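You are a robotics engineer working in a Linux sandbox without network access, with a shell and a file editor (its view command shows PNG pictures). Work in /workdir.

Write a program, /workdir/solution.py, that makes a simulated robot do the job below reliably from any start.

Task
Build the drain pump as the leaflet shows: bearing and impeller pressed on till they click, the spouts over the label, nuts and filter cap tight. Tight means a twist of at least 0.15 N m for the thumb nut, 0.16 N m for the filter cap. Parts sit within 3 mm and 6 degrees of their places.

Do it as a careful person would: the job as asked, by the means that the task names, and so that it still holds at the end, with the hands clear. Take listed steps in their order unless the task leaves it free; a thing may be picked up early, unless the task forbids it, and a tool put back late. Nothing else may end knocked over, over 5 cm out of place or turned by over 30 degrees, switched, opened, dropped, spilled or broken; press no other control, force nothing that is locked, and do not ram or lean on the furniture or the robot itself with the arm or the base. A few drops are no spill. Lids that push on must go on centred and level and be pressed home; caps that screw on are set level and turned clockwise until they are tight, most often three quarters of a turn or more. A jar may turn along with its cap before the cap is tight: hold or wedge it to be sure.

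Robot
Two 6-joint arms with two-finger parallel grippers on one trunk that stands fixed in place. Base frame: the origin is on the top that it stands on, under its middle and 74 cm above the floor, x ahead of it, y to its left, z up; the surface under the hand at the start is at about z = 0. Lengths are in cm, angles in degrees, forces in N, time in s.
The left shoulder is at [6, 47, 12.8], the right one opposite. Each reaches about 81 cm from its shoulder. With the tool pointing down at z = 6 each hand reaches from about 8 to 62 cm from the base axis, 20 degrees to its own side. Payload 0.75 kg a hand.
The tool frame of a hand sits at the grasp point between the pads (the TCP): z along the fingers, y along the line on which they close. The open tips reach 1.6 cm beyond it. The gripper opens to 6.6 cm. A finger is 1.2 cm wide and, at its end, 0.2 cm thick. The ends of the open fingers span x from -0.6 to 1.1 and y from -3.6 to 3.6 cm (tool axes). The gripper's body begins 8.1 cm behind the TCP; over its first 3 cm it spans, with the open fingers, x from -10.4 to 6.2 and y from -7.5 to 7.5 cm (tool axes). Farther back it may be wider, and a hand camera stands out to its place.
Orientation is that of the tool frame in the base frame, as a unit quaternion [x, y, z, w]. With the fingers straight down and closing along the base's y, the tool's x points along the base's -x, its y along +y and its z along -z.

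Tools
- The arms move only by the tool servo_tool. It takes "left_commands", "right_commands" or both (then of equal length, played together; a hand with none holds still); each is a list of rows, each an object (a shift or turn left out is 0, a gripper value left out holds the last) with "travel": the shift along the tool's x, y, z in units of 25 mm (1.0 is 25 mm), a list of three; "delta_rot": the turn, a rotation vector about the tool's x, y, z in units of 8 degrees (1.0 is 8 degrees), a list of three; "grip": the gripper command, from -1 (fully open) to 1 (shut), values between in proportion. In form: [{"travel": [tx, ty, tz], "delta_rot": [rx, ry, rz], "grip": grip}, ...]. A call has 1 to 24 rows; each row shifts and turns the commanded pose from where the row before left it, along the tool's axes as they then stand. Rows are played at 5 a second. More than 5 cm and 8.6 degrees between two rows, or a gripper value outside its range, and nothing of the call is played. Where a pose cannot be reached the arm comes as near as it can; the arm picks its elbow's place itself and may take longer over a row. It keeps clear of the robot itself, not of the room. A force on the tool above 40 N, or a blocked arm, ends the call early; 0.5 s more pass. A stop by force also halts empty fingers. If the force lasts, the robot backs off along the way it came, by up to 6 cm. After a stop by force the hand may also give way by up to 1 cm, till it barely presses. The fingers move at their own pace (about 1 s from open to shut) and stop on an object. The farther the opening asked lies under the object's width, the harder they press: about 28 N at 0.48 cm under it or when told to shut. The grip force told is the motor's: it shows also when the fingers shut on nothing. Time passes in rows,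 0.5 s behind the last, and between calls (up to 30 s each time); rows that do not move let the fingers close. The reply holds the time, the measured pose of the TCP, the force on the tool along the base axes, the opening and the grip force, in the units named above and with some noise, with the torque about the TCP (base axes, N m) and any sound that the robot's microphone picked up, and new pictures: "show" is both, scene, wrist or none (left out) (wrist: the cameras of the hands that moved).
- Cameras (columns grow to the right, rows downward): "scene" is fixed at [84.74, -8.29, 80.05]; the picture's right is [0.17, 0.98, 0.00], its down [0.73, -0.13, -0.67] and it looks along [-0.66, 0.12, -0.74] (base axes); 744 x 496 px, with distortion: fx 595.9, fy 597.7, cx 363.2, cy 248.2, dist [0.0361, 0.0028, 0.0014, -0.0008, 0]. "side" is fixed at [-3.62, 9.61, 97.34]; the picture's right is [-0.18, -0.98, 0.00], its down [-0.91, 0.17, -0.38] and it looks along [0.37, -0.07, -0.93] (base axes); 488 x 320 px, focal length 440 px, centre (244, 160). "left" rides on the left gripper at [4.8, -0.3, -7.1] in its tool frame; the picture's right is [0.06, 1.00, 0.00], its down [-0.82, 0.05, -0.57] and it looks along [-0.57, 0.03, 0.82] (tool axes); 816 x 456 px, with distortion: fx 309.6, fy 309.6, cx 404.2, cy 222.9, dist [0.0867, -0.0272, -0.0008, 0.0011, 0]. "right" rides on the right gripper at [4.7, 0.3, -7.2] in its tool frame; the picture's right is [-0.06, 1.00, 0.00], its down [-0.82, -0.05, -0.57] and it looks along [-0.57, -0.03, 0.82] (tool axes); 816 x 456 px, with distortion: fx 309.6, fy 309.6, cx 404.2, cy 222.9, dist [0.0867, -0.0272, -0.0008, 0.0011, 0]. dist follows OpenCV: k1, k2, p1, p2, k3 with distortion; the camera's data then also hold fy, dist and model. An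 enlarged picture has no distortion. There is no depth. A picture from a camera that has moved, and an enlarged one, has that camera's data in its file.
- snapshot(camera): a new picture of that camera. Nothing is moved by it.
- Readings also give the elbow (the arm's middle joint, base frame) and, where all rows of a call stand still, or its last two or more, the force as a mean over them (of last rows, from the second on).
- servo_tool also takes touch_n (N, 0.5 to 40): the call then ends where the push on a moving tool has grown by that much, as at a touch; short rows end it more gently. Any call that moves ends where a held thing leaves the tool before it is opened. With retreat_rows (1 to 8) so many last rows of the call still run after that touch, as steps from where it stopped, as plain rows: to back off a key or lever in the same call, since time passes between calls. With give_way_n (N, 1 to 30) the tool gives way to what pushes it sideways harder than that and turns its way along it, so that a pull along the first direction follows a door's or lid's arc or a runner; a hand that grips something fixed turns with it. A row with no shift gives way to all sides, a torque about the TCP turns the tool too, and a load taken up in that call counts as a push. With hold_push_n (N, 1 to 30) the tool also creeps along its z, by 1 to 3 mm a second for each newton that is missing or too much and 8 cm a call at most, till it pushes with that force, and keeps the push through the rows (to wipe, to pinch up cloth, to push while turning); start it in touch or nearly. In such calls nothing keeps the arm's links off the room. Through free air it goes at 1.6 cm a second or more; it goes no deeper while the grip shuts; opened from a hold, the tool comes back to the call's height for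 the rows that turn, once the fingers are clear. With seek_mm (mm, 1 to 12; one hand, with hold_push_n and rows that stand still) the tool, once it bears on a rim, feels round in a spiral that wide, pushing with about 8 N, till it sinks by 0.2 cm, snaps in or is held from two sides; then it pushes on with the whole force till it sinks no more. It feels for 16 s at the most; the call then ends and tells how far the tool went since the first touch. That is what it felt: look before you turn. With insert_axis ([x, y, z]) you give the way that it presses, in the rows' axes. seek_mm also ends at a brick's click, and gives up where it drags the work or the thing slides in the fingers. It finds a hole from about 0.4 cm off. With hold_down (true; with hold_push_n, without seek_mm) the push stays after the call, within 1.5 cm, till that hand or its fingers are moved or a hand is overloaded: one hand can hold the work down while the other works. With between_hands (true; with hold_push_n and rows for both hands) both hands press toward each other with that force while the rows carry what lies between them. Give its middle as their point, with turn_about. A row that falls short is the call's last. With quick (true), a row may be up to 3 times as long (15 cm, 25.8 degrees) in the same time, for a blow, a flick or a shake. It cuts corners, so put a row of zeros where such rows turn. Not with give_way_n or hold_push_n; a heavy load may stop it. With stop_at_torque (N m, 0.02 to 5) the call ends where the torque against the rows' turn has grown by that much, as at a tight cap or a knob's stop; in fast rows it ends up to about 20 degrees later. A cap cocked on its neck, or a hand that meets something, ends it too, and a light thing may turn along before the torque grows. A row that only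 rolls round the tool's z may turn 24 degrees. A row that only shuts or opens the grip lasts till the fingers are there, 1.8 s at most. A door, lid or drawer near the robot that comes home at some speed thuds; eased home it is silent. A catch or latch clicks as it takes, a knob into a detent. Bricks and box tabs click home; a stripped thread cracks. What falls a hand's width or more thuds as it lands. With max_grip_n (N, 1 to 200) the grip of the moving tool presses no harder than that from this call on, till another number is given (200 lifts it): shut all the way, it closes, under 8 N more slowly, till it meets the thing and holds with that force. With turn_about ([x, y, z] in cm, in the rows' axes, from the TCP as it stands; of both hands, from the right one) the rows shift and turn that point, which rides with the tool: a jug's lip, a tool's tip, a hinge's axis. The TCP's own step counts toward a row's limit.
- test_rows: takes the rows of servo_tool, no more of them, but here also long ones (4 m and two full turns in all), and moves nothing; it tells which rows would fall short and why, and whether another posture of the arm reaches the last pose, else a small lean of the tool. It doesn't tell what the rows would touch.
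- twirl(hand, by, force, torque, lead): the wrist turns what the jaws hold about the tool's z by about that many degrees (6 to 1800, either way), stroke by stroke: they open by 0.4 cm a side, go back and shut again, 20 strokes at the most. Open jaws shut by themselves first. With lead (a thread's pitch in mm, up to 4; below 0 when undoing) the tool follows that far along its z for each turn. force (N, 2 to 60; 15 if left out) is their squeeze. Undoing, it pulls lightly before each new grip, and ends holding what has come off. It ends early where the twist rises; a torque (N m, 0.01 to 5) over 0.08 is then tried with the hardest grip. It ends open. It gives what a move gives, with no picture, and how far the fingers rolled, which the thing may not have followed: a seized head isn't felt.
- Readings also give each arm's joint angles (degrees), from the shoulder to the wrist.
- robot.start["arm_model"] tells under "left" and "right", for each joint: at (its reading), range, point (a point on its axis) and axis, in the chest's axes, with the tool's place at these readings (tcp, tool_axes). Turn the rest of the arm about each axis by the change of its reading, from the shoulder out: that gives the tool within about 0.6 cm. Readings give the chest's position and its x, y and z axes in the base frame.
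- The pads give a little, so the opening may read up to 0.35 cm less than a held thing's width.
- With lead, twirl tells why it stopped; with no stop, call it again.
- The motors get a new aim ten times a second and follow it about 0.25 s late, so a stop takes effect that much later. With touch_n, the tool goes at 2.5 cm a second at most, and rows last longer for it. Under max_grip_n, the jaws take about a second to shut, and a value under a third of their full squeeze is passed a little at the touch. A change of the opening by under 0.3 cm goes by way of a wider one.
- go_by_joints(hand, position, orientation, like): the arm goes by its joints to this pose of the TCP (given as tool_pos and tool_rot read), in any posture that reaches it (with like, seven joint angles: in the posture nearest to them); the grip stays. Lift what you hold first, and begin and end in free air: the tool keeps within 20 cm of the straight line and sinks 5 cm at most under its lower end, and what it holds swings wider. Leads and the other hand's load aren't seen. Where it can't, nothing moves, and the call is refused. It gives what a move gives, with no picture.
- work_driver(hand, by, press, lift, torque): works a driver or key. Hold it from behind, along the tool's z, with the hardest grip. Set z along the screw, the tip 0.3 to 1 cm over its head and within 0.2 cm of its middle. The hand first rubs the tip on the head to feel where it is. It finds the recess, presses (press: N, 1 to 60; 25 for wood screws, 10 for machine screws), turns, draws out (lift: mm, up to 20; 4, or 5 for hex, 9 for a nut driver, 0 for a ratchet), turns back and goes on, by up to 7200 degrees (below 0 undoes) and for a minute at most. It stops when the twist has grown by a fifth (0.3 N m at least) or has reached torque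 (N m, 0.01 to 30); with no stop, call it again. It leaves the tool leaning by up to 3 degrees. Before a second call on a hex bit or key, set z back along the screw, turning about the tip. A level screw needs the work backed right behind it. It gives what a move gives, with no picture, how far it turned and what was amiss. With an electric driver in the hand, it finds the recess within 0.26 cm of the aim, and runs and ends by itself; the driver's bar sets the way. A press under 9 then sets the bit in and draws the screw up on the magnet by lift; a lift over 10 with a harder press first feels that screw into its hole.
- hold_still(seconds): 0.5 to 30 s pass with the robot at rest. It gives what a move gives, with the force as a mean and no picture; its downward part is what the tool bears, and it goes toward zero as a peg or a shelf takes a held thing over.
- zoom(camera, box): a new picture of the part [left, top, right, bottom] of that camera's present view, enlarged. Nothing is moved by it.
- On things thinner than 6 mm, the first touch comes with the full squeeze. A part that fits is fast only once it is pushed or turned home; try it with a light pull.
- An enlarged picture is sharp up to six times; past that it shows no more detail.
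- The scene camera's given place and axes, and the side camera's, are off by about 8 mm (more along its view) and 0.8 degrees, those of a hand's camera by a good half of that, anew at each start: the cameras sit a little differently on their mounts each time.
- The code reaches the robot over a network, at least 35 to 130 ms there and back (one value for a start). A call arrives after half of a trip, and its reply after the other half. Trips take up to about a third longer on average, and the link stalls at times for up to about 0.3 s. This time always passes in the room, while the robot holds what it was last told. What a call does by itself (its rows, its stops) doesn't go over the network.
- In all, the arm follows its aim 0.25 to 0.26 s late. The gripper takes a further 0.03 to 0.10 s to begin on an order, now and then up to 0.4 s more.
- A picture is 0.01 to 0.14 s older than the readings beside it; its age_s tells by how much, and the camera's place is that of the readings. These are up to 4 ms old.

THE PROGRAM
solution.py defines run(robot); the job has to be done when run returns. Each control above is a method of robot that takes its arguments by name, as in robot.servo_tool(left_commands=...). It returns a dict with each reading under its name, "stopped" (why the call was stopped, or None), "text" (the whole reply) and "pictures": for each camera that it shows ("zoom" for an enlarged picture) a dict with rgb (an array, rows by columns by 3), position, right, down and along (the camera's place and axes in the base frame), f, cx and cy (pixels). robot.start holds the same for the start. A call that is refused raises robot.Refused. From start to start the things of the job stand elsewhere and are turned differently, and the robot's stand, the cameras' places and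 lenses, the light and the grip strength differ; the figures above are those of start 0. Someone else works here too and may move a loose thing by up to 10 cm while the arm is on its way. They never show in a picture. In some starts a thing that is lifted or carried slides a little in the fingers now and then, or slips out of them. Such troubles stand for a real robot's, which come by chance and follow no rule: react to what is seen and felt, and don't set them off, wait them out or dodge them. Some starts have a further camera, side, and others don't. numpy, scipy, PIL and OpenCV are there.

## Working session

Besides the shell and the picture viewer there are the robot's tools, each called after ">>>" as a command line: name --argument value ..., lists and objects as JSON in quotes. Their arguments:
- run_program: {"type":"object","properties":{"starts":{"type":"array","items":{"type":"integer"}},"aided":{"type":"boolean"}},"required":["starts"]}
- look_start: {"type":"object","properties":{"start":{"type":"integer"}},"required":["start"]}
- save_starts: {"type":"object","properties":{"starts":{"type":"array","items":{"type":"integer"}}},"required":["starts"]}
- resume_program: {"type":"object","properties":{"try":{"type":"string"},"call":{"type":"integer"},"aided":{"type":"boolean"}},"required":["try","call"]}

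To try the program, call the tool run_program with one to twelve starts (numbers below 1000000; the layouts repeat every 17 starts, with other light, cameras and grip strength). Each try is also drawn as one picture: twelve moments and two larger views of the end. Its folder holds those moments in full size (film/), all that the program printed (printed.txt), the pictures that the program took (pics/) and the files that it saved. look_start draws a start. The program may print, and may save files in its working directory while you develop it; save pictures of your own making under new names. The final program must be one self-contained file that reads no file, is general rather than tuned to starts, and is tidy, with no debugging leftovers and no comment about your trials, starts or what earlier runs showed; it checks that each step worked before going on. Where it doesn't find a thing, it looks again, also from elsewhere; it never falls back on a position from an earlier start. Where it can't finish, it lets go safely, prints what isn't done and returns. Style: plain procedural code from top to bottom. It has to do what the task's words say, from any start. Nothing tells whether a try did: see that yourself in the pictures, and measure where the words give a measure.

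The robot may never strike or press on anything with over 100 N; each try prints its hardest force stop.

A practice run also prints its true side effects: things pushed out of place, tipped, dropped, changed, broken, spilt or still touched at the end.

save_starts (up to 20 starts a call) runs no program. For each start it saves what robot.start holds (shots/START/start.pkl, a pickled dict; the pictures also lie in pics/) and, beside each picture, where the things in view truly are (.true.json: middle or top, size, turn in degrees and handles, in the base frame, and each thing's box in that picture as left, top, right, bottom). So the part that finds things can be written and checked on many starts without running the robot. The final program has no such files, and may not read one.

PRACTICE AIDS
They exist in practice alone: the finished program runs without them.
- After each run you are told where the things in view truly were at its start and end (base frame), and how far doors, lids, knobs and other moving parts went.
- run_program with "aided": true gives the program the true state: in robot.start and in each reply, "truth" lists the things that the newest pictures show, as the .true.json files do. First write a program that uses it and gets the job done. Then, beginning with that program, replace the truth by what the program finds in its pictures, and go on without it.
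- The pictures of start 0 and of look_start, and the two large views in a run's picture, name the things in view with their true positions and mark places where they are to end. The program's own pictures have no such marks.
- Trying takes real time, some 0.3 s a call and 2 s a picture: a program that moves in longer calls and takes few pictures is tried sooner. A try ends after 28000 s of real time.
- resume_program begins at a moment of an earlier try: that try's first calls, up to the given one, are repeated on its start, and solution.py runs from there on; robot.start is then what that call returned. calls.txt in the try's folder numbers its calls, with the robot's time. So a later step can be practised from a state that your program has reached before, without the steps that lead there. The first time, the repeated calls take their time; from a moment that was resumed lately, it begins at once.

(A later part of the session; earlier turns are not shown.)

```bash
cd /workdir; cat src/a_head.py src/b_geom.py src/c_models.py src/e_arm.py
```

```text
"""Builds the drain pump: rotor, bearing, impeller, seal ring, housing, thumb nuts, filter and cap.

Every part is located by fitting a 3-D model of its edges to the pictures. Lengths are in cm, angles in degrees;
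a pose is a 4 x 4 matrix.
"""
from functools import partial

import cv2
import numpy as np
from scipy.ndimage import gaussian_filter1d
from scipy.spatial import ConvexHull, KDTree
from scipy.spatial.transform import Rotation

UP = np.array([0.0, 0.0, 1.0])


# ---------------------------------------------------------------- poses

def shift(x=0.0, y=0.0, z=0.0):
    pose = np.eye(4)
    pose[:3, 3] = x, y, z
    return pose


def turn(axis, degrees):
    i, j = {'x': (1, 2), 'y': (2, 0), 'z': (0, 1)}[axis]
    pose = np.eye(4)
    pose[i, i] = pose[j, j] = np.cos(np.radians(degrees))
    pose[j, i] = np.sin(np.radians(degrees))
    pose[i, j] = -pose[j, i]
    return pose


def unit(vector):
    return np.asarray(vector, float) / (np.linalg.norm(vector, axis=-1, keepdims=True) + 1e-12)


def inverse(pose):
    result = np.eye(4)
    result[:3, :3] = pose[:3, :3].T
    result[:3, 3] = -pose[:3, :3].T @ pose[:3, 3]
    return result


def apply(pose, points):
    return np.asarray(points, float) @ pose[:3, :3].T + pose[:3, 3]


def nudged(pose, step):
    """The pose shifted by step[:3] and turned about its own origin by the rotation vector step[3:] (radians)."""
    result = pose.copy()
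    result[:3, :3] = Rotation.from_rotvec(step[3:]).as_matrix() @ pose[:3, :3]
    result[:3, 3] += step[:3]
    return result


def step_between(start, end):
    return np.r_[end[:3, 3] - start[:3, 3], Rotation.from_matrix(end[:3, :3] @ start[:3, :3].T).as_rotvec()]


def cross_matrix(v):
    return np.array([[0, -v[2], v[1]], [v[2], 0, -v[0]], [-v[1], v[0], 0.0]])


def wrapped(angle, period=360.0):
    return (angle + period / 2) % period - period / 2


def angle_between(a, b):
    return np.degrees(np.arctan2(np.linalg.norm(np.cross(a, b)), np.dot(a, b)))


def heading(vector):
    return np.degrees(np.arctan2(vector[1], vector[0]))


def tilt(pose):
    return angle_between(pose[:3, 2], UP)


def swung(pose, old, new):
    """The pose turned about its origin by the least rotation that takes the direction old to new."""
    return nudged(pose, np.r_[0, 0, 0, unit(np.cross(old, new)) * np.radians(angle_between(old, new))])


def spread(across, height, lean, spin):
    """Covariance of a pose from its standard deviations in cm and degrees."""
    return np.diag(np.r_[across, across, height, np.radians([lean, lean, spin])] ** 2)


# ---------------------------------------------------------------- solids and their visible edges

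def lathe(profile, place=np.eye(4), smooth=()):
    """A turned solid; the profile runs through (radius, height) with the material on its left."""
    return {'profile': np.array(profile, float), 'place': place, 'smooth': smooth}


def block(corners, place=np.eye(4), drawn=True):
    """The convex solid spanned by the corners, with its planes and its sharp edges."""
    points = apply(place, corners)
    hull = ConvexHull(points)
    edges = []
    for face, neighbours in enumerate(hull.neighbors):
        for other in neighbours:
            if drawn and other > face and hull.equations[face, :3] @ hull.equations[other, :3] < 0.85:
                edges.append(sorted(set(hull.simplices[face]) & set(hull.simplices[other])))
    return {'planes': np.unique(hull.equations.round(6), axis=0), 'edges': [points[edge] for edge in sorted(edges)],
            'corners': points}


def box(xs, ys, zs, place=np.eye(4), drawn=True):
    return block([(x, y, z) for x in xs for y in ys for z in zs], place, drawn)


def fractions(length, spacing, least=1):
    count = max(least, int(round(length / spacing)))
    return (np.arange(count) + 0.5) / count


def make_model(solids, spacing):
    """Collects the solids and samples points and tangents along their sharp edges."""
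    points, tangents = [np.zeros((0, 3))], [np.zeros((0, 3))]
    for solid in solids:
        for a, b in solid.get('edges', ()):
            along = fractions(np.linalg.norm(b - a), spacing)[:, None]
            points.append(a + along * (b - a))
            tangents.append(np.tile(unit(b - a), (len(along), 1)))
        for index, (radius, height) in enumerate(solid.get('profile', ())):
            closing = index > 0 and np.allclose(solid['profile'][0], (radius, height))
            if radius > 0 and index not in solid['smooth'] and not closing:
                angle = 2 * np.pi * fractions(2 * np.pi * radius, spacing, 12)
                cos, sin, zero = np.cos(angle), np.sin(angle), np.zeros(len(angle))
                points.append(apply(solid['place'], np.c_[radius * cos, radius * sin, zero + height]))
                tangents.append(np.c_[-sin, cos, zero] @ solid['place'][:3, :3].T)
    return {'solids': solids, 'spacing': spacing, 'points': np.vstack(points), 'tangents': np.vstack(tangents)}


def hides(model, eye, points):
    """Which of the points (in the model's frame) the model hides from the eye."""
    hidden = np.zeros(len(points), bool)
    reach = np.linalg.norm(eye - points, axis=1, keepdims=True)
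    rays = (eye - points) / reach
    with np.errstate(divide='ignore', invalid='ignore'):
        for solid in model['solids']:
            if 'planes' in solid:
                normals, offsets = solid['planes'][:, :3], solid['planes'][:, 3]
                rate = rays @ normals.T + 1e-12
                crossing = -(points @ normals.T + offsets + 0.004) / rate
                enter = np.where(rate < 0, crossing, 0).max(axis=1, initial=0)
                hidden |= enter < np.minimum(np.where(rate > 0, crossing, np.inf).min(axis=1), reach[:, 0])
            if 'profile' not in solid:
                continue
            p, d = apply(inverse(solid['place']), points), rays @ solid['place'][:3, :3]
            (r0, z0), (dr, dz) = solid['profile'][:-1].T, np.diff(solid['profile'], axis=0).T
            flat = np.abs(dz) < 1e-6
            slope = dr / np.where(flat, 1, dz)
            radius, growth = r0 + slope * (p[:, 2:] - z0), slope * d[:, 2:]
            a = d[:, :1] ** 2 + d[:, 1:2] ** 2 - growth ** 2
            b = p[:, :1] * d[:, :1] + p[:, 1:2] * d[:, 1:2] - radius * growth
            root = np.sqrt(b * b - a * (p[:, :1] ** 2 + p[:, 1:2] ** 2 - radius ** 2))
            for sign in (-1, 1):
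                t = np.where(flat, (z0 - p[:, 2:]) / d[:, 2:], (-b + sign * root) / a)
                r = np.hypot(p[:, :1] + t * d[:, :1], p[:, 1:2] + t * d[:, 1:2])
                along = np.where(flat, (r - r0) / dr, (p[:, 2:] + t * d[:, 2:] - z0) / dz)
                hidden |= ((t > 0.02) & (t < reach) & (along >= 0) & (along <= 1)).any(axis=1)
    return hidden


def outlines(model, eye):
    """Points and tangents where the turned surfaces curve out of sight."""
    points, tangents = [np.zeros((0, 3))], [np.zeros((0, 3))]
    for solid in model['solids']:
        if 'profile' not in solid:
            continue
        x, y, z = apply(inverse(solid['place']), eye)
        for (r0, z0), (r1, z1) in zip(solid['profile'][:-1], solid['profile'][1:]):
            if z1 - z0 < 0.15 or max(r0, r1) == 0:
                continue
            cosine = (r0 + (r1 - r0) / (z1 - z0) * (z - z0)) / max(np.hypot(x, y), 1e-6)
            for sign in (-1, 1) if abs(cosine) < 0.95 else ():
                angle = np.arctan2(y, x) + sign * np.arccos(cosine)
                a, b = apply(solid['place'], [(r * np.cos(angle), r * np.sin(angle), h) for r, h in ((r0, z0), (r1, z1))])
                along = fractions(z1 - z0, model['spacing'])[:, None]
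                points.append(a + along * (b - a))
                tangents.append(np.tile(unit(b - a), (len(along), 1)))
    return np.vstack(points), np.vstack(tangents)


def visible_edges(model, pose, view, screens=(), margin=3):
    """The model's edge points and tangents (its own frame) that the view shows past the screening (model, pose) pairs."""
    eye = apply(inverse(pose), view['pose'][:3, 3])
    points, tangents = (np.vstack(pair) for pair in zip((model['points'], model['tangents']), outlines(model, eye)))
    keep = np.abs((unit(eye - points) * tangents).sum(axis=1)) < 0.97
    if margin is not None:
        keep &= in_view(view, apply(pose, points), margin)
    points, tangents = points[keep], tangents[keep]
    for screen, place in [(model, pose), *screens]:
        keep = ~hides(screen, apply(inverse(place), view['pose'][:3, 3]), apply(inverse(place) @ pose, points))
        points, tangents = points[keep], tangents[keep]
    return points, tangents


# ---------------------------------------------------------------- the parts of the kit

POST_CIRCLE = 5.6
POSTS = [turn('z', angle) @ shift(y=POST_CIRCLE) for angle in (0, 120, 240)]


def motor_solids():
    """The origin lies under the bore; the label faces -y."""
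    corners = [(5.8, 6.2), (-5.8, 6.2), (-5.8, -4.0), (5.8, -4.0)]
    plate = [(x + 0.78 * np.cos(a), y + 0.78 * np.sin(a), z) for k, (x, y) in enumerate(corners)
             for a in np.radians(90 * k + np.arange(0, 91, 22.5)) for z in (0.03, 0.28)]
    solids = [block(plate),
              lathe([(0, 4.0), (3.7, 4.0), (3.7, 4.59), (2.7, 4.59), (2.7, 5.28), (2.58, 5.4), (2.39, 5.4), (2.39, 4.59),
                     (1.065, 4.59), (1.065, 0.4), (0, 0.4)], smooth=(9,)),
              box((-2.2, 2.2), (-2, 2), (0.3, 3.9), drawn=False),
              box((-3.1, 3.1), (-4.0, -1.2), (0.3, 3.4), drawn=False),
              box((-2.44, 2.44), (-4.78, -4.03), (0.3, 2.84))]
    for post in POSTS:
        solids.append(lathe([(0.59, 0.3), (0.59, 7.63), (0.293, 7.63), (0.293, 9.2), (0.193, 9.3), (0, 9.3)], post, (3,)))
        solids.append(box((-0.385, 0.385), (-2.0, -0.4), (4.02, 4.585), post))
    return solids


def housing_solids(place):
    """The spouts face -y."""
    solids = [lathe([(0, 0.06), (3.5, 0.06), (3.5, 3.33), (3.3, 3.5), (2.5, 3.5), (2.5, 7.59), (1.98, 7.59), (1.98, 3.5),
                     (1.25, 3.5), (1.25, 0.5), (0, 0.5)], place, (3, 7, 9))]
    for post in (place @ post for post in POSTS):
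        solids.append(lathe([(0.354, 3.1), (1.005, 3.1), (1.005, 3.47), (0.354, 3.47), (0.354, 3.1)], post))
        solids.append(box((-0.79, 0.79), (-2.5, -0.6), (3.105, 3.465), post))
        solids.append(box((-0.76, 0.76), (-2.5, -0.6), (3.05, 3.52), post, drawn=False))
    for height, radius, end in ((5.1, 1.4, 6.2), (1.8, 1.0, 6.77)):
        solids.append(lathe([(radius, 2.2), (radius, end - 0.62), (radius + 0.12, end - 0.6), (radius, end),
                             (radius - 0.21, end), (radius - 0.21, 2.2)], place @ shift(z=height) @ turn('x', 90),
                            (0, 1, 5)))
    return solids


MODELS = {
    'motor': make_model(motor_solids(), 0.25),
    'rotor': make_model([lathe([(0, 0.03), (0.945, 0.03), (0.945, 3.55), (0.298, 3.56), (0.298, 6.12), (0.208, 6.2),
                                (0, 6.2)], smooth=(4,))], 0.1),
    'bearing': make_model([lathe([(0.33, 0), (1.0, 0), (1.0, 0.36), (1.395, 0.36), (1.395, 1.12), (1.315, 1.2),
                                  (0.33, 1.2), (0.33, 0)])], 0.08),
    'impeller': make_model([lathe([(0, 1.2), (0.33, 0.03), (1.7, 0.03), (1.7, 0.285), (0.6, 0.285), (0.6, 1.57), (0, 1.57)])]
                           + [box((0.4, 1.695), (-0.113, 0.113), (0.285, 1.51), turn('z', a)) for a in (0, 90, 180, 270)], 0.1),
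    'ring': make_model([lathe([(2.755, 0.07), (3.1, 0.07), (3.1, 0.43), (2.755, 0.43), (2.755, 0.07)])], 0.2),
    'housing': make_model(housing_solids(shift()), 0.2),
    'nut': make_model([lathe([(0.33, 0.05), (0.7, 0), (0.7, 0.4), (1.1, 0.4), (1.1, 1.52), (1.02, 1.6), (0.33, 1.6),
                              (0.33, 0.05)])], 0.07),
    'filter': make_model([lathe([(0, 0), (1.7, 0), (1.905, 0.21), (0, 0.21)]), lathe([(1.75, 3.5), (1.75, 0.2)], smooth=(0, 1)),
                          {'edges': [apply(turn('z', angle), [(1.885, y, 0.35), (1.885, y, 3.5)])
                                     for angle in range(0, 360, 30) for y in (-0.145, 0.145)]},
                          lathe([(0, 3.5), (1.905, 3.5), (1.905, 3.76), (1.85, 3.81), (0, 3.81)], smooth=(3,)),
                          box((-1.075, 1.075), (-0.233, 0.233), (3.81, 5.18))], 0.14),
    'cap': make_model([lathe([(0, 2.4), (2.58, 0.05), (2.895, 0.05), (2.895, 2.68), (2.775, 2.8), (0, 2.8)]),
                       box((-2.115, 2.115), (-0.385, 0.385), (2.8, 3.88))], 0.15),
    'collar': make_model([lathe([(0.99, 0), (1.405, 0), (1.405, 0.7), (0.99, 0.7), (0.99, 0)])], 0.1),
    'pump': make_model(motor_solids() + housing_solids(shift(z=4.56)), 0.25),
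}
SYMMETRY = {'motor': 360, 'rotor': 0, 'bearing': 0, 'impeller': 90, 'ring': 0, 'housing': 360, 'nut': 0, 'filter': 180,
            'cap': 180, 'collar': 0, 'pump': 360}
# The ranges of log(red / green) and log(blue / green); parts that aren't listed are grey.
GREY = ((-0.5, 0.25), (-0.4, 0.3))
COLOURS = {'bearing': ((-0.15, 0.7), (-3.0, -0.5)), 'impeller': ((-2.5, -0.4), (-1.5, -0.1)), 'ring': ((0.15, 2.2), (-0.8, 0.2)),
           'filter': ((-1.8, -0.25), (0.2, 1.2)), 'collar': ((0.0, 0.45), (-0.85, -0.18))}
TIP = np.array([0.3, 0.0, 1.6])


def finger_corners(gap, side, length):
    """A finger's near and far, inner and outer corners at a length behind its tip, in the tool frame."""
    return [(x, side * (gap / 2 + y), TIP[2] - length) for x in (TIP[0] + 0.515 + 0.19 * length, TIP[0] - 0.515 - 0.355 * length)
            for y in (0.097 * length, 0.08 + 0.47 * length)]


def finger_outline(gap):
    """The finger edges that stand out against the board in the hand's own camera."""
    edges = []
    for side in (-1, 1):
        tip, back = np.array(finger_corners(gap, side, 0)), np.array(finger_corners(gap, side, 3))
        edges += [(tip[0], tip[2]), (tip[1], back[1]), (tip[2], back[2])]
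    return make_model([{'edges': edges}], 0.1)


def finger_screen(gap):
    """What the fingers hide from the hand's own camera."""
    solids = []
    for side in (-1, 1):
        solids.append(block(finger_corners(gap - 0.08, side, -0.06) + finger_corners(gap, side, 7.5), shift(x=0.03), False))
        solids.append(block([(x, side * (gap / 2 + y), z) for x, z in ((1.5, -2.0), (2.6, -3.6), (2.6, -7.5), (-2, -7.5))
                             for y in (0.5, 5)], drawn=False))
    return make_model(solids, 1)


# ---------------------------------------------------------------- the arms

UPPER_ARM, ELBOW_KINK, FOREARM, HAND_LENGTH = 30.585, 11.227, 30.0, 19.97
JOINT_LOW = np.array([-170, -98, 29, -85, 12, -166])
JOINT_HIGH = np.array([170, 66, 172, 85, 122, 166])
STICKING = np.array([0.3, 0.55, 0.33, 0.12, 0.05, 0.25])
DOWN = np.diag([-1.0, 1.0, -1.0, 1.0])


def call(job, tool, **arguments):
    """Calls a tool of the robot and keeps its readings and the sounds heard."""
    reply = getattr(job['robot'], tool)(**arguments)
    job['readings'].update({key: value for key, value in reply.items() if key != 'pictures'})
    job['heard'] += [word.strip(',;') for line in reply['text'].splitlines() if line.startswith('heard') for word in line.split()]
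    return reply


def reading(arm, name):
    return arm['job']['readings'][f"{arm['name']}_{name}"]


def read_pose(arm):
    pose = shift(*reading(arm, 'tool_pos'))
    pose[:3, :3] = Rotation.from_quat(reading(arm, 'tool_rot')).as_matrix()
    return pose


def make_arm(job, name):
    """An arm's state; 'errors' holds its six joint offsets and the six errors of its camera's mount."""
    start = job['robot'].start
    picture = start['pictures'].get(name) or call(job, 'snapshot', camera=name)['pictures'][name]
    links = start['arm_model'][name]
    arm = {'job': job, 'name': name, 'sense': np.sign(links['axis'][0][2]), 'errors': np.zeros(12), 'lag': np.zeros(6),
           'shoulder': np.add(start['chest position'], links['point'][1]), 'held': None, 'hold': None,
           'lens': make_lens(picture)}
    arm['mount'] = inverse(read_pose(arm)) @ camera_pose(picture)
    return arm


def chain(arm, joints):
    """The tool's pose at these joint angles, and a point on and the direction of each joint's axis."""
    sense = arm['sense']
    links = [('z', sense, 0, 0), ('y', 1, ELBOW_KINK, UPPER_ARM), ('y', 1, -ELBOW_KINK, FOREARM),
             ('z', sense, 0, 0), ('y', 1, 0, 0), ('z', sense, 0, HAND_LENGTH)]
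    pose, axes = shift(*arm['shoulder']), []
    for (axis, sign, zero, length), angle in zip(links, joints):
        axes.append((pose[:3, 3], sign * pose[:3, 'xyz'.index(axis)]))
        pose = pose @ turn(axis, sign * angle + zero) @ shift(z=length)
    return pose, axes


def solve_joints(arm, pose):
    """The joint angles for a pose; beyond its reach the arm is left straight."""
    wrist = pose[:3, 3] - HAND_LENGTH * pose[:3, 2] - arm['shoulder']
    bend = np.arccos(np.clip((wrist @ wrist - UPPER_ARM ** 2 - FOREARM ** 2) / (2 * UPPER_ARM * FOREARM), -1, 1))
    lean = (np.arctan2(np.hypot(*wrist[:2]), wrist[2])
            - np.arctan2(FOREARM * np.sin(bend), UPPER_ARM + FOREARM * np.cos(bend)))
    rest = (turn('z', heading(wrist)) @ turn('y', np.degrees(lean + bend)))[:3, :3].T @ pose[:3, :3]
    return np.array([arm['sense'] * heading(wrist), np.degrees(lean) - ELBOW_KINK, np.degrees(bend) + ELBOW_KINK,
                     arm['sense'] * heading(rest[:, 2]), np.degrees(np.arccos(np.clip(rest[2, 2], -1, 1))),
                     arm['sense'] * heading([-rest[2, 0], rest[2, 1]])])


def joints_of(arm):
    """The true joint angles: the readings with the calibrated offsets."""
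    return solve_joints(arm, read_pose(arm)) + arm['errors'][:6]


def tool_pose(arm):
    return chain(arm, joints_of(arm))[0]


def reaches(arm, pose):
    true = solve_joints(arm, pose)
    read = true - arm['errors'][:6]
    return bool(true[2] >= JOINT_LOW[2] and np.all(read >= JOINT_LOW) and np.all(read <= JOINT_HIGH))


def grip_for(gap):
    return float(np.clip(1 - gap / 3.3, -1, 1))


def servo(arm, rows, **options):
    return call(arm['job'], 'servo_tool', **{arm['name'] + '_commands': rows}, **options)


def play(arm, aims, gap=None, rest=0, **options):
    """Plays the steps between successive joint aims as rows; gives the last reply."""
    poses = [chain(arm, aim - arm['errors'][:6])[0] for aim in aims]
    rows = []
    for before, after in zip(poses, poses[1:]):
        step = step_between(np.eye(4), inverse(before) @ after)
        pieces = int(max(np.linalg.norm(step[:3]) / 4.9, np.degrees(np.linalg.norm(step[3:])) / 8.5)) + 1
        rows += [{'travel': (step[:3] / pieces / 2.5).tolist(), 'delta_rot': (np.degrees(step[3:]) / pieces / 8).tolist()}
                 for _ in range(pieces)]
    rows += [{} for _ in range(rest)]
    if gap is not None:
        rows[0]['grip'] = grip_for(gap)
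    for first in range(0, len(rows), 24):
        reply = servo(arm, rows[first:first + 24], **options)
        if reply['stopped']:
            break
    return reply


def drive(arm, path, **options):
    """Moves through the joint angles, aiming past each by what the joint's friction holds back."""
    last, lag = joints_of(arm), arm['lag']
    aims = [last + lag]
    for joints in path:
        lag = np.clip(lag + 12 * (joints - last), -STICKING, STICKING)
        aims.append(joints + lag)
        last = joints
    reply = play(arm, aims, **options)
    arm['lag'] = 0 * lag if reply['stopped'] else lag
    return reply


def path_through(arm, poses, pace, joints):
    """Joint angles along straight lines through the poses, at most pace (cm) apart and slowing toward each."""
    path = []
    for pose in poses:
        start, goal = chain(arm, joints)[0], solve_joints(arm, pose)
        swing = max(np.abs(goal - joints).max(), np.degrees(np.linalg.norm(step_between(start, pose)[3:])))
        count = int(np.ceil(max(np.linalg.norm(pose[:3, 3] - start[:3, 3]) / pace, swing / 7.5, 1)))
        for share in np.r_[np.arange(1, count), count - 0.3, count] / count:
            between = chain(arm, joints + share * (goal - joints))[0]
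            between[:3, 3] = start[:3, 3] + share * (pose[:3, 3] - start[:3, 3])
            straight, rounded = solve_joints(arm, between), joints + share * (goal - joints)
            path.append(straight if reaches(arm, between) and np.abs(straight - rounded).max() < 40 else rounded)
        joints = goal
    return path


def move(arm, *poses, pace=3.0, **options):
    return drive(arm, path_through(arm, poses, pace, joints_of(arm)), **options)


def settle(arm, pose, within=0.3, tries=3):
    """Repeats a move in free air until the soft joints have come near enough."""
    for _ in range(tries):
        miss = step_between(tool_pose(arm), pose)
        if np.linalg.norm(miss[:3]) < within and np.degrees(np.linalg.norm(miss[3:])) < 3 * within:
            return
        drive(arm, [solve_joints(arm, pose)], rest=1)


def lowered(arm, joints, point, height):
    """The joint angles after the shoulder alone has brought a point of the tool to a height."""
    joints = joints.copy()
    for _ in range(3):
        pose, axes = chain(arm, joints)
        place = apply(pose, point)
        joints[1] += np.degrees((height - place[2]) / np.cross(axes[1][1], place - axes[1][0])[2])
    return joints


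def trim(arm, point, target, within, tries=4):
    """Turns waist and elbow, the finest joints, until lowering the shoulder would land a point of the tool on the target."""
    for attempt in range(tries + 1):
        joints = joints_of(arm)
        landings = [apply(chain(arm, lowered(arm, joints + change, point, target[2]))[0], point)[:2]
                    for change in (np.zeros(6), np.eye(6)[0], np.eye(6)[2])]
        miss = target[:2] - landings[0]
        if np.linalg.norm(miss) < within * (1 + attempt / 6) or attempt == tries:
            return np.linalg.norm(miss)
        slopes = np.c_[landings[1] - landings[0], landings[2] - landings[0]]
        change = np.linalg.solve(slopes, miss)
        change[np.abs(change) * np.linalg.norm(slopes, axis=0) < 0.6 * within] = 0
        joints[[0, 2]] += np.clip(0.85 * change, -2, 2)
        drive(arm, [joints], rest=1)


def slacken(arm):
    """Aims the joints at where they stand, so that the hand doesn't creep on when it is shaken."""
    play(arm, [joints_of(arm) + arm['lag'], joints_of(arm)])
    arm['lag'] = np.zeros(6)


def set_gap(arm, gap):
    """Opens or shuts the fingers; gives the opening that they came to."""
    servo(arm, [{'grip': grip_for(gap)}])
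    return reading(arm, 'finger_gap')
```

```bash
cd /workdir; cat src/j_fit.py src/k_main.py src/trace.py
```

```text
# ---------------------------------------------------------------- fitting parts to the pump

# The height of each part over the motor's foot where it first meets the pump, and where it comes to rest.
HEIGHTS = {'rotor': (4.59, 0.6), 'bearing': (6.8, 4.25), 'impeller': (6.8, 5.5), 'ring': (5.4, 4.59),
           'housing': (6.2, 4.56), 'nut': (9.3, 8.62), 'filter': (12.15, 8.05), 'cap': (12.15, 11.8)}
CLICKING = ('bearing', 'impeller')


def fitting_turn(arm, kind, site, hold):
    """The strain and the turn about the site's axis with which the arm best fits a part that it holds so."""
    entry, seat = HEIGHTS[kind]
    place = pose_of(arm['job']['motor']) @ site
    points, blocks = obstacles(arm['job']), hand_blocks(min(GRIPS[kind]['width'] + 0.8, 6.6))
    options = []
    for spin in [0] if kind == 'housing' else ANY_TURN:
        low, high = (place @ shift(z=height) @ turn('z', spin) @ inverse(hold) for height in (seat + 0.35, entry + 1.2))
        options.append((strain(arm, low, blocks, points) if reaches(arm, high) else np.inf, spin))
    return min(options)


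def clicked(job):
    return job['heard'].count('snap') > job['heard'].count('pop')


def press_home(arm, point, seat, clicks):
    """Pushes down toward a pose of the tool, ever harder while the click that is due isn't heard."""
    if height_over(arm, seat) > 0.3:
        move(arm, shift(z=-height_over(arm, seat)) @ tool_pose(arm), pace=0.6, rest=1)
    for beyond in (0.5, 0.6, 0.6) if clicks else (0.45,):
        if clicked(arm['job']) or reading(arm, 'force')[2] > 24 or height_over(arm, seat) < -0.35:
            break
        sink(arm, point, apply(tool_pose(arm), point)[2] - np.clip(height_over(arm, seat), 0, 0.4) - beyond)
        tell(arm, 'pressed %.2f' % height_over(arm, seat))  # DEV


def insert(arm, site):
    """Lowers the held part onto its site and presses it home; tells whether it went in."""
    job, kind = arm['job'], arm['held']['kind']
    motor, (entry, seat), misses = job['motor'], HEIGHTS[kind], 0
    inside = -0.55 if kind == 'ring' else -0.4
    for _ in range(11):
        find(job, [motor])
        cost, spin = fitting_turn(arm, kind, site, arm['hold'])
        if cost == np.inf or not arm['held'] or astray(job, 6):
            return False
        make_way(arm)
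        travel(arm, pose_of(motor) @ site @ shift(z=entry + 2) @ turn('z', spin) @ inverse(arm['hold']))
        if not arm['held']:
            return False
        before, hold = pose_of(motor), arm['hold']
        look_at_held(arm)
        if not look_afresh(arm, motor) or distance(pose_of(motor), before) > 1 or tilt(inverse(hold) @ arm['hold']) > 12:
            continue
        aside = apply(turn('z', 137.5 * misses), (0.075 * np.sqrt(max(misses - 1, 0)), 0, 0))
        mouth = shift(*aside) @ pose_of(motor) @ site @ shift(z=entry) @ turn('z', spin) @ inverse(arm['hold'])
        point = arm['hold'][:3, 3]
        height = line_up(arm, point, mouth)
        sink(arm, point, height + 0.1)
        tell(arm, 'neared %.2f' % height_over(arm, mouth))  # DEV
        sink(arm, point, height - min(entry - seat + 0.1, 0.75))
        tell(arm, 'entered %.2f' % height_over(arm, mouth))  # DEV
        if kind not in ('cap', 'ring') and inside < height_over(arm, mouth) < -0.15:
            sink(arm, point, height - 0.75)
            tell(arm, 'again %.2f' % height_over(arm, mouth))  # DEV
        truth(job, kind, 'motor')  # DEV
        if kind not in ('cap', 'bearing') and height_over(arm, mouth) > inside and still_holds(arm):
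            servo(arm, [{}] * 3, seek_mm=4, hold_push_n=5, insert_axis=(-read_pose(arm)[2, :3]).tolist())
            arm['lag'] = np.zeros(6)
            tell(arm, 'sought %.2f' % height_over(arm, mouth))  # DEV
        if not still_holds(arm):
            return False
        if kind == 'cap' or height_over(arm, mouth) < inside:
            press_home(arm, point, shift(z=seat - entry) @ mouth, kind in CLICKING)
            return True
        misses += 1
        move(arm, shift(z=1.5) @ tool_pose(arm), pace=1, rest=1)
    return False


def tamp(arm, part):
    """Presses a part on the shaft home with the fingertips."""
    top = pose_of(part) @ shift(z=part['model']['points'][:, 2].max())
    goal = shift(*top[:3, 3] - apply(tool_pose(arm), TIP)) @ tool_pose(arm)
    travel(arm, shift(z=3) @ goal, gap=GRIPS[part['kind']]['width'] - 1.3)
    thread_in(arm, TIP, shift(z=0.6) @ goal, goal)
    press_home(arm, TIP, goal, True)
    back_off(arm, 3.5)


def misfit(arm, part):
    """How a part sits on the pump, as its pose in its seat's frame; None if it can't be seen there."""
    job = arm['job']
    for attempt in range(2):
        if attempt:
            find(job, [job['motor']])
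            visit(job, points_of(part), arm)
        if look_afresh(arm, job['motor']) and (pose := look_at_fitted(arm, part)) is not None:
            return pose
    return None


def sits_right(kind, pose):
    return (np.hypot(*pose[:2, 3]) < 0.28 and pose[2, 3] < 0.28 and tilt(pose) < (3 if kind in ('ring', 'housing', 'cap') else 6)
            and (kind != 'housing' or abs(heading(pose[:3, 0])) < 4))


def leave_fitted(arm, part, site):
    """Lets go of a part on its seat, if it hasn't left the fingers there already; tells whether it sits right."""
    job, kind = arm['job'], part['kind']
    part['seat'], part['checked'] = site @ shift(z=HEIGHTS[kind][1]), True
    felt_home = bool(arm['held']) and (inverse(pose_of(part)) @ tool_pose(arm) @ arm['hold'])[2, 3] < 0.35
    if arm['held']:
        let_go(arm)
    pose = misfit(arm, part)
    for _ in range(2):
        on_shaft = felt_home if pose is None else np.hypot(*pose[:2, 3]) < 0.35 and tilt(pose) < 15
        if kind in CLICKING and on_shaft and not clicked(job):
            tamp(arm, part)
            pose = misfit(arm, part)
    log('MISFIT', kind, 'felt', felt_home, 'seen', None if pose is None else (pose[:3, 3], round(tilt(pose), 1))); truth(job, kind, 'motor')  # DEV
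    # From above, the rim of the neck is easily taken for that of the filter, so the filter's depth goes by feel.
    if kind == 'filter' and felt_home and pose is not None and np.linalg.norm(pose[:3, 3]) < 1:
        return True
    if pose is None and not (clicked(job) if kind in CLICKING else felt_home):
        lose(part, tool_pose(arm)[:3, 3] if not located(part) else pose_of(part)[:3, 3])
    elif pose is not None and not sits_right(kind, pose):
        move_mark(part, pose_of(part) @ pose, 0.3)
    return part['seat'] is not None


def stands(part):
    """Whether a loose part stands level on the board; the tilt of a small one is measured less well."""
    return tilt(pose_of(part)) < min(10, 15 / girth(part)) and pose_of(part)[2, 3] < BOARD_TOP + 2


def plan_fit(job, kind, site):
    """The easiest way to take a part of this kind straight to the site, as (part, arm, grip, grasp), or None."""
    parts = [part for part in resting_parts(job) if part['kind'] == kind and part['seat'] is None and stands(part)]
    for leans in ([0], [-15, 15]):
        leans = job.get('leans', leans)  # DEV
        options = [(cost + fitting_turn(arm, kind, site, inverse(grasp))[0], part, arm, grip, grasp)
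                   for part in parts for lean in leans
                   for cost, arm, grip, grasp in grasps(part, [lean], GRIPS[kind])[:12 if kind == 'housing' else 3]]
        best = min(options, key=lambda option: option[0], default=[np.inf])
        if best[0] < np.inf:
            return best[1:]
    return None


def fit_part(job, kind, site):
    """Puts a part of this kind on a site of the pump; gives the part."""
    motor = job['motor']
    for _ in range(24):
        part = max((part for part in job['parts'] if part['kind'] == kind and part['seat'] is None), key=located)
        find(job, [motor, part])
        plan = plan_fit(job, kind, site)
        if astray(job, 2 if plan is None and stands(part) else 5):
            restore_pump(job)
            continue
        if plan is None:
            if not relocate(part, free_spots(part)):
                clear_round(part)
            continue
        part, arm, grip, grasp = plan
        log('FIT', kind, arm['name'], 'lean', 180 - tilt(grasp))  # DEV
        if not pick_up(part, arm, grip, grasp):
            continue
        job['heard'], place = [], pose_of(motor) @ site
        if not insert(arm, site) and still_holds(arm):
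            set_down(arm, free_spots(part))
        elif (arm['held'] or distance(tool_pose(arm), place) < 2) and leave_fitted(arm, part, site):
            return part
    raise RuntimeError(f"the {kind} won't go on")


# ---------------------------------------------------------------- screwing the nuts and the cap down

# The fingertips' height over the motor's foot, the opening between strokes, the thread's pitch,
# and the part's height and twist (N m) when it is tight.
THREADS = {'nut': {'tips': 8.8, 'opening': 2.8, 'pitch': 0.1, 'tight': 8.02, 'twist': 0.15},
           'cap': {'tips': 12.6, 'opening': 6.6, 'pitch': 0.3, 'tight': 10.9, 'twist': 0.16}}
SNUG_TWIST = 0.11
# With strokes of a quarter turn, each grip centres the part in the direction that the last one left free.
STROKE = 90


def rolls(angle, step=23.5, gap=None):
    count = int(np.ceil(abs(angle) / step))
    rows = [{'delta_rot': [0, 0, angle / count / 8]} for _ in range(count)]
    return rows if gap is None else [rows[0] | {'grip': grip_for(gap)}] + rows[1:]


def slide(offset):
    return [{'travel': (np.asarray(offset) / 2.5).tolist()}]


def screwing_pose(job, kind, site):
    """The arm that best turns a nut or the cap, and its tool's pose in the motor's frame in the middle of a stroke."""
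    thread, options = THREADS[kind], []
    for arm in job['arms']:
        for spin in (90, 270) if kind == 'nut' else ANY_TURN:
            middle = site @ shift(z=thread['tips'] + TIP[2]) @ turn('z', spin) @ DOWN @ shift(x=-TIP[0] / 2)
            ends = [pose_of(job['motor']) @ middle @ shift(z=-2.5) @ turn('z', share * STROKE) for share in (-0.5, 0, 0.5)]
            cost = (sum(strain(arm, pose) for pose in ends) + distance(tool_pose(arm), ends[0]) / 30
                    + (max(stretch(arm, ends[0]) - 46, 0) / 3) ** 2)
            options.append((cost, arm, middle))
    cost, arm, middle = min(options, key=lambda option: option[0])
    if cost == np.inf:
        raise RuntimeError(f'no hand can turn the {kind}')
    return arm, middle


def is_tight(thread, twists):
    """Whether the twists felt have passed the one asked for by more than their noise explains."""
    return np.maximum(np.subtract(twists, thread['twist'] + 0.03), 0).sum() > 0.1


def pressed_stroke(arm, thread, lead_in, press, idle, twists):
    """Turns on in short steps while pressing the pump down, and adds their twists to the list; tells whether the grip held."""
    rows, turned, twist = lead_in + [{'grip': 1}, {}] + slide((0, 0, press)), 0, 0.0
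    while turned < (64 if twist < SNUG_TWIST else 84):
        angle = 16 if twist < SNUG_TWIST else 6
        if servo(arm, rows + rolls(angle, 8))['stopped'] or reading(arm, 'finger_gap') < thread['opening'] - 1.3:
            return False
        rows, turned, twist = [], turned + angle, reading(arm, 'wrist_torque')[2] - idle
        twists.append(twist)
        tell(arm, 'step %.2f' % twist)  # DEV
        if is_tight(thread, twists):
            return True
    servo(arm, 3 * slide((0, 0, -press / 3)) + [{}] + rolls(-turned, gap=thread['opening']))
    return True


def quick_stroke(thread, press):
    """The rows that turn a loose part on by one stroke and take the open fingers back."""
    forth = rolls(STROKE, gap=0)
    return forth[:2] + slide((0, 0, press)) + forth[2:] + 2 * slide((0, 0, -press / 2)) + rolls(-STROKE, gap=thread['opening'])


def screw_down(arm, part, middle, rise):
    """Turns a nut or the cap that is rise too high clockwise, in strokes about a pose of the tool; tells whether it came tight."""
    thread, motor = THREADS[part['kind']], arm['job']['motor']
    travel(arm, shift(z=2.5) @ middle, gap=thread['opening'] + 1)
    thread_in(arm, TIP, shift(z=1.3 if part['kind'] == 'nut' else 2.1) @ middle, middle)
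    tell(arm, 'straddle %s' % apply(middle, TIP))  # DEV
    if height_over(arm, middle) > 0.9:
        return False
    slacken(arm)
    servo(arm, slide((0, 0, height_over(arm, middle))) + rolls(-STROKE / 2, gap=thread['opening']))
    loose, idle, twists, pressed, snug = 360 * rise / thread['pitch'], [], [], 0, 0
    while pressed < 12 and not is_tight(thread, twists):
        idle.append(-reading(arm, 'wrist_torque')[2])
        if pressed:
            move_mark(motor, shift(*(apply(tool_pose(arm), TIP / 2) - pose_of(part)[:3, 3])[:2]) @ pose_of(motor), 0.3)
        seen, height = look_at_fitted(arm, part, 0.3), height_over(arm, middle)
        if seen is None:
            return False
        offset = np.r_[(inverse(tool_pose(arm)) @ pose_of(part) @ seen)[:2, 3] - TIP[:2] / 2, height - np.clip(height, -0.4, 0.1)]
        tell(arm, 'offset %s %.2f' % (offset, height)); watch_truth(arm, part['kind'], 'motor')  # DEV
        if np.abs(offset).max() > 0.9:
            return False
        stroke = quick_stroke(thread, 0.55 - np.clip(height, -0.5, 0.3))
        strokes = int(min(loose // STROKE, 2)) if pressed and not snug else 0
        if strokes > 0:
            loose -= strokes * STROKE
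            if servo(arm, slide(0.6 * offset) + stroke * strokes, stop_at_torque=0.05)['stopped']:
                return False
        else:
            press = min(1.0 + 0.15 * snug, 1.6) - np.clip(height, -0.5, 0.3)
            if not pressed_stroke(arm, thread, slide(0.6 * offset), press, np.median(idle), twists):
                return False
            loose, pressed, snug = loose - 64, pressed + 1, (snug + 1) * (twists[-1] > SNUG_TWIST)
    return is_tight(thread, twists)


def fasten(job, kind, site):
    """Sets a nut or the cap on its thread and screws it down until it is tight and seen to be home."""
    part = None
    for _ in range(12):
        if part is None or part['seat'] is None:
            part, unseen = fit_part(job, kind, site), 0
            part['seat'], rise = site @ shift(z=THREADS[kind]['tight']), HEIGHTS[kind][1] - THREADS[kind]['tight']
        find(job, [job['motor']])
        arm, middle = screwing_pose(job, kind, site)
        make_way(arm)
        tight = screw_down(arm, part, pose_of(job['motor']) @ middle, rise)
        let_go(arm, 4)
        pose = misfit(arm, part)
        log('FASTENED', kind, tight, None if pose is None else (pose[:3, 3], round(tilt(pose), 1))); watch_truth(arm, kind, 'motor')  # DEV
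        if tight and (pose is None or sits_right(kind, pose)):
            return
        rise, unseen = (0.0, unseen + 1) if pose is None else (pose[2, 3] - 0.06, 0)
        if unseen == 3:
            lose(part, tool_pose(arm)[:3, 3])
    raise RuntimeError(f"the {kind} won't come tight")


# ---------------------------------------------------------------- the job

def start_job(robot):
    job = {'robot': robot, 'readings': dict(robot.start), 'heard': [], 'scene': make_lens(robot.start['pictures']['scene']),
           'scene error': np.zeros(2), 'marks': [], 'sightings': [], 'leads': {}, 'hint': np.array([13.0, 0.0]),
           'tried': [], 'empty': [], 'restored': 0, 'rack': NOTHING}
    job['parts'] = [{'job': job, 'kind': kind, 'model': MODELS[kind], 'mark': None, 'seat': None, 'checked': False} for kind in KIT]
    job['motor'], job['arms'] = job['parts'][0], [make_arm(job, name) for name in ('left', 'right')]
    adjust(job)
    return job


def survey(job):
    """Finds the parts, and calibrates the arms on their own fingers and on the parts."""
    for arm in job['arms']:
        move(arm, shift(36, np.copysign(40, arm['shoulder'][1]), 19) @ turn('y', 20) @ DOWN, pace=4.5, rest=1)
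        calibrate_fingers(arm)
    scan_scene(job, [STANDING])
    find(job, [])
    for part in resting_parts(job):
        if part['kind'] == 'ring':
            job['rack'] = apply(pose_of(part), 1.4 * part['model']['points'])


def next_post(job, posts):
    """Takes the post that is hardest to reach from the list, since the pump may creep while the nuts are turned."""
    find(job, [job['motor']])
    posts.sort(key=lambda post: max(stretch(arm, pose_of(job['motor']) @ post) for arm in job['arms']))
    return posts.pop()


def withdraw(job):
    """Puts down what the hands still hold and takes them clear."""
    for arm in sorted(job['arms'], key=lambda arm: not arm['held']):
        if still_holds(arm):
            set_down(arm, free_spots(arm['held']))
        park(arm)


def run(robot):
    job = start_job(robot)
    steps = ['motor', 'rotor', 'bearing', 'impeller', 'ring', 'housing', 'nut', 'nut', 'nut', 'filter', 'cap']
    motor, posts = job['motor'], list(POSTS)
    steps, posts = job.get('extra', (steps, posts))  # DEV
    try:
        survey(job)
        while steps:
            checkpoint(job, steps[0], steps, posts)  # DEV
            kind = steps[0]
            site = next_post(job, posts) if kind == 'nut' else shift()
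            if kind == 'motor':
                place_motor(job)
            elif kind in THREADS:
                fasten(job, kind, site)
            else:
                fit_part(job, kind, site)
            if kind == 'housing':
                motor.update(kind='pump', model=MODELS['pump'])
                job['parts'] = [part for part in job['parts'] if part['seat'] is None]
            steps.pop(0)
    except (RuntimeError, robot.Refused) as trouble:
        print(f"Stopped because {trouble}. Not done: {', '.join(steps)}.")
    withdraw(job)
    finish(job, steps)  # DEV
# ---- dev only
import pickle, os, time as _time
np.set_printoptions(precision=2, suppress=True, linewidth=220)
_T = {'n': 0, 'job': None, 'calls': 0, 't0': _time.time()}
_NAMES = {'pump motor': 'motor', 'magnet rotor': 'rotor', 'brass bearing': 'bearing', 'impeller': 'impeller', 'seal ring': 'ring', 'pump housing': 'housing', 'thumb nut': 'nut', 'fluff filter': 'filter', 'filter cap': 'cap'}
_DEG = np.array([1, 1, 1, 57.3, 57.3, 57.3])
def truth_pose(t):
    n = _NAMES[t['name']]
    return shift(t['centre'][0], t['centre'][1], max(t['foot_top_z'][0], 0.5)) @ turn('z', t['yaw']) @ shift(y={'motor': -1.1, 'housing': 0.1}.get(n, 0))
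def log(*a):
    with open('log.txt', 'a') as f: print('[%d %.0fs]' % (_T['calls'], _T['job']['readings'].get('time_s', 0) if _T['job'] else 0), *[('%.2f' % x if isinstance(x, float) else x) for x in a], file=f)
def trace(name, view, items, fit=None, expected=None):
    _T['n'] += 1
    text = '%03d %s' % (_T['n'], name)
    if fit: text += ' s=%.2f p=%.2f n=%d' % (fit['score'], fit['proof'], fit['count'])
    log(' #' + text, *((fit['pose'][:3, 3], 'tilt %.1f' % tilt(fit['pose'])) if fit else ()), *(('d', step_between(expected, fit['pose']) * _DEG) if expected is not None else ()))
    os.makedirs('tr', exist_ok=True)
    pts = []
    for k, (m, p) in enumerate(items):
        pts.append(project(view, apply(p, visible_edges(m, p, view, view['screens'])[0])))
    ok, jpg = cv2.imencode('.jpg', view['image'].astype('uint8'), [cv2.IMWRITE_JPEG_QUALITY, 96, cv2.IMWRITE_JPEG_SAMPLING_FACTOR, cv2.IMWRITE_JPEG_SAMPLING_FACTOR_444])
    with open('trace.pkl', 'ab') as f:
        pickle.dump({'n': _T['n'], 'text': text, 'name': name, 'jpg': jpg, 'pts': pts, 'poses': [p for m, p in items], 'expected': expected, 'fit': fit and {k: v for k, v in fit.items() if k != 'view'},
                     'gap': _T.get('gap'), 'view': {k: v for k, v in view.items() if k not in ('image', 'fields', 'screens', 'arm', 'colours')}}, f)
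_call0, _hand_view0 = call, hand_view
def hand_view(arm, picture):
    _T['gap'] = reading(arm, 'finger_gap')
    return _hand_view0(arm, picture)
def call(job, tool, **a):
    _T['job'] = job; _T['calls'] += 1
    r = _call0(job, tool, **a)
    extra = [l for l in r['text'].split('\n') if not l.startswith(('left_', 'right_', 'time_s', 'chest', 'left joints', 'right joints', 'stops so far')) and 'times; it has' not in l and l != r['stopped']]
    if extra or r['stopped']: log('   !', tool, r['stopped'], extra)
    return r
def tell(arm, text=''):
    p = tool_pose(arm); h = p @ arm['hold'] if arm['held'] else p @ shift(*TIP) @ DOWN
    log('  ', text, arm['name'], h[:3, 3], 'axis', h[:2, 2] * 57.3, 'gap', reading(arm, 'finger_gap'), 'gf', reading(arm, 'gripper_force'), 'F', reading(arm, 'force'), 'T', reading(arm, 'wrist_torque'), 'q', joints_of(arm).round(1))
def truth(job, *kinds):
    for t in job['readings'].get('truth', []):
        if _NAMES.get(t['name']) in kinds: log('   TRUTH', t['name'], t['centre'], t['yaw'], t['tilt'], t['foot_top_z'])
def checkpoint(job, name, *extra):
    robot = job.pop('robot'); job['readings'].pop('pictures', 0); job['extra'] = extra
    with open('ck_%s_%d.pkl' % (name, _T['calls']), 'wb') as f: pickle.dump((job, _T['calls'], _T['n']), f)
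    job['robot'] = robot
    log('CHECKPOINT', name, 'real %.0f cpu %.0f' % (_time.time() - _T['t0'], _time.process_time()))
def watch(job, name, place, *kinds):
    for cam in ('scene',):
        pic = job['scene'] if 'scene' in job else job.setdefault('scene', {k: v for k, v in make_view(job['robot'].start['pictures'][cam]).items() if k != 'image'})
        x, y = project(pic, np.asarray(place)); x = np.clip(x, 63, pic['size'][0] - 63); y = np.clip(y, 43, pic['size'][1] - 43)
        trace(name, make_view(call(job, 'zoom', camera=cam, box=[int(x - 62), int(y - 42), int(x + 62), int(y + 42)])['pictures']['zoom']), [])
    truth(job, *kinds)
def restore(robot, path):
    job, _T['calls'], _T['n'] = pickle.load(open(path, 'rb'))
    job['robot'] = robot; _T['job'] = job
    return job
def watch_truth(arm, *kinds):
    if 'truth' in arm['job']['readings']:
        call(arm['job'], 'snapshot', camera=arm['name']); p = tool_pose(arm)[:3, 3]
        log('   TRUTH', *[(t['name'][-5:], t['centre'], t['yaw']) for t in arm['job']['readings']['truth'] if _NAMES.get(t['name']) in kinds and np.linalg.norm((t['centre'] - p)[:2]) < (10 if 'motor' in t['name'] else 4)])
def finish(job, steps):
    log('FINISH', steps, 'real %.0f cpu %.0f' % (_time.time() - _T['t0'], _time.process_time()))
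_lose0, _visit0 = lose, visit
def lose(part, place): log('LOSE', part['kind'], place); _lose0(part, place)
def visit(job, points, arm=None):
    arm = _visit0(job, points, arm); log('VISIT', arm['name'], points.mean(axis=0), tool_pose(arm)[:3, 3]); return arm
cv2.setNumThreads(1)
```

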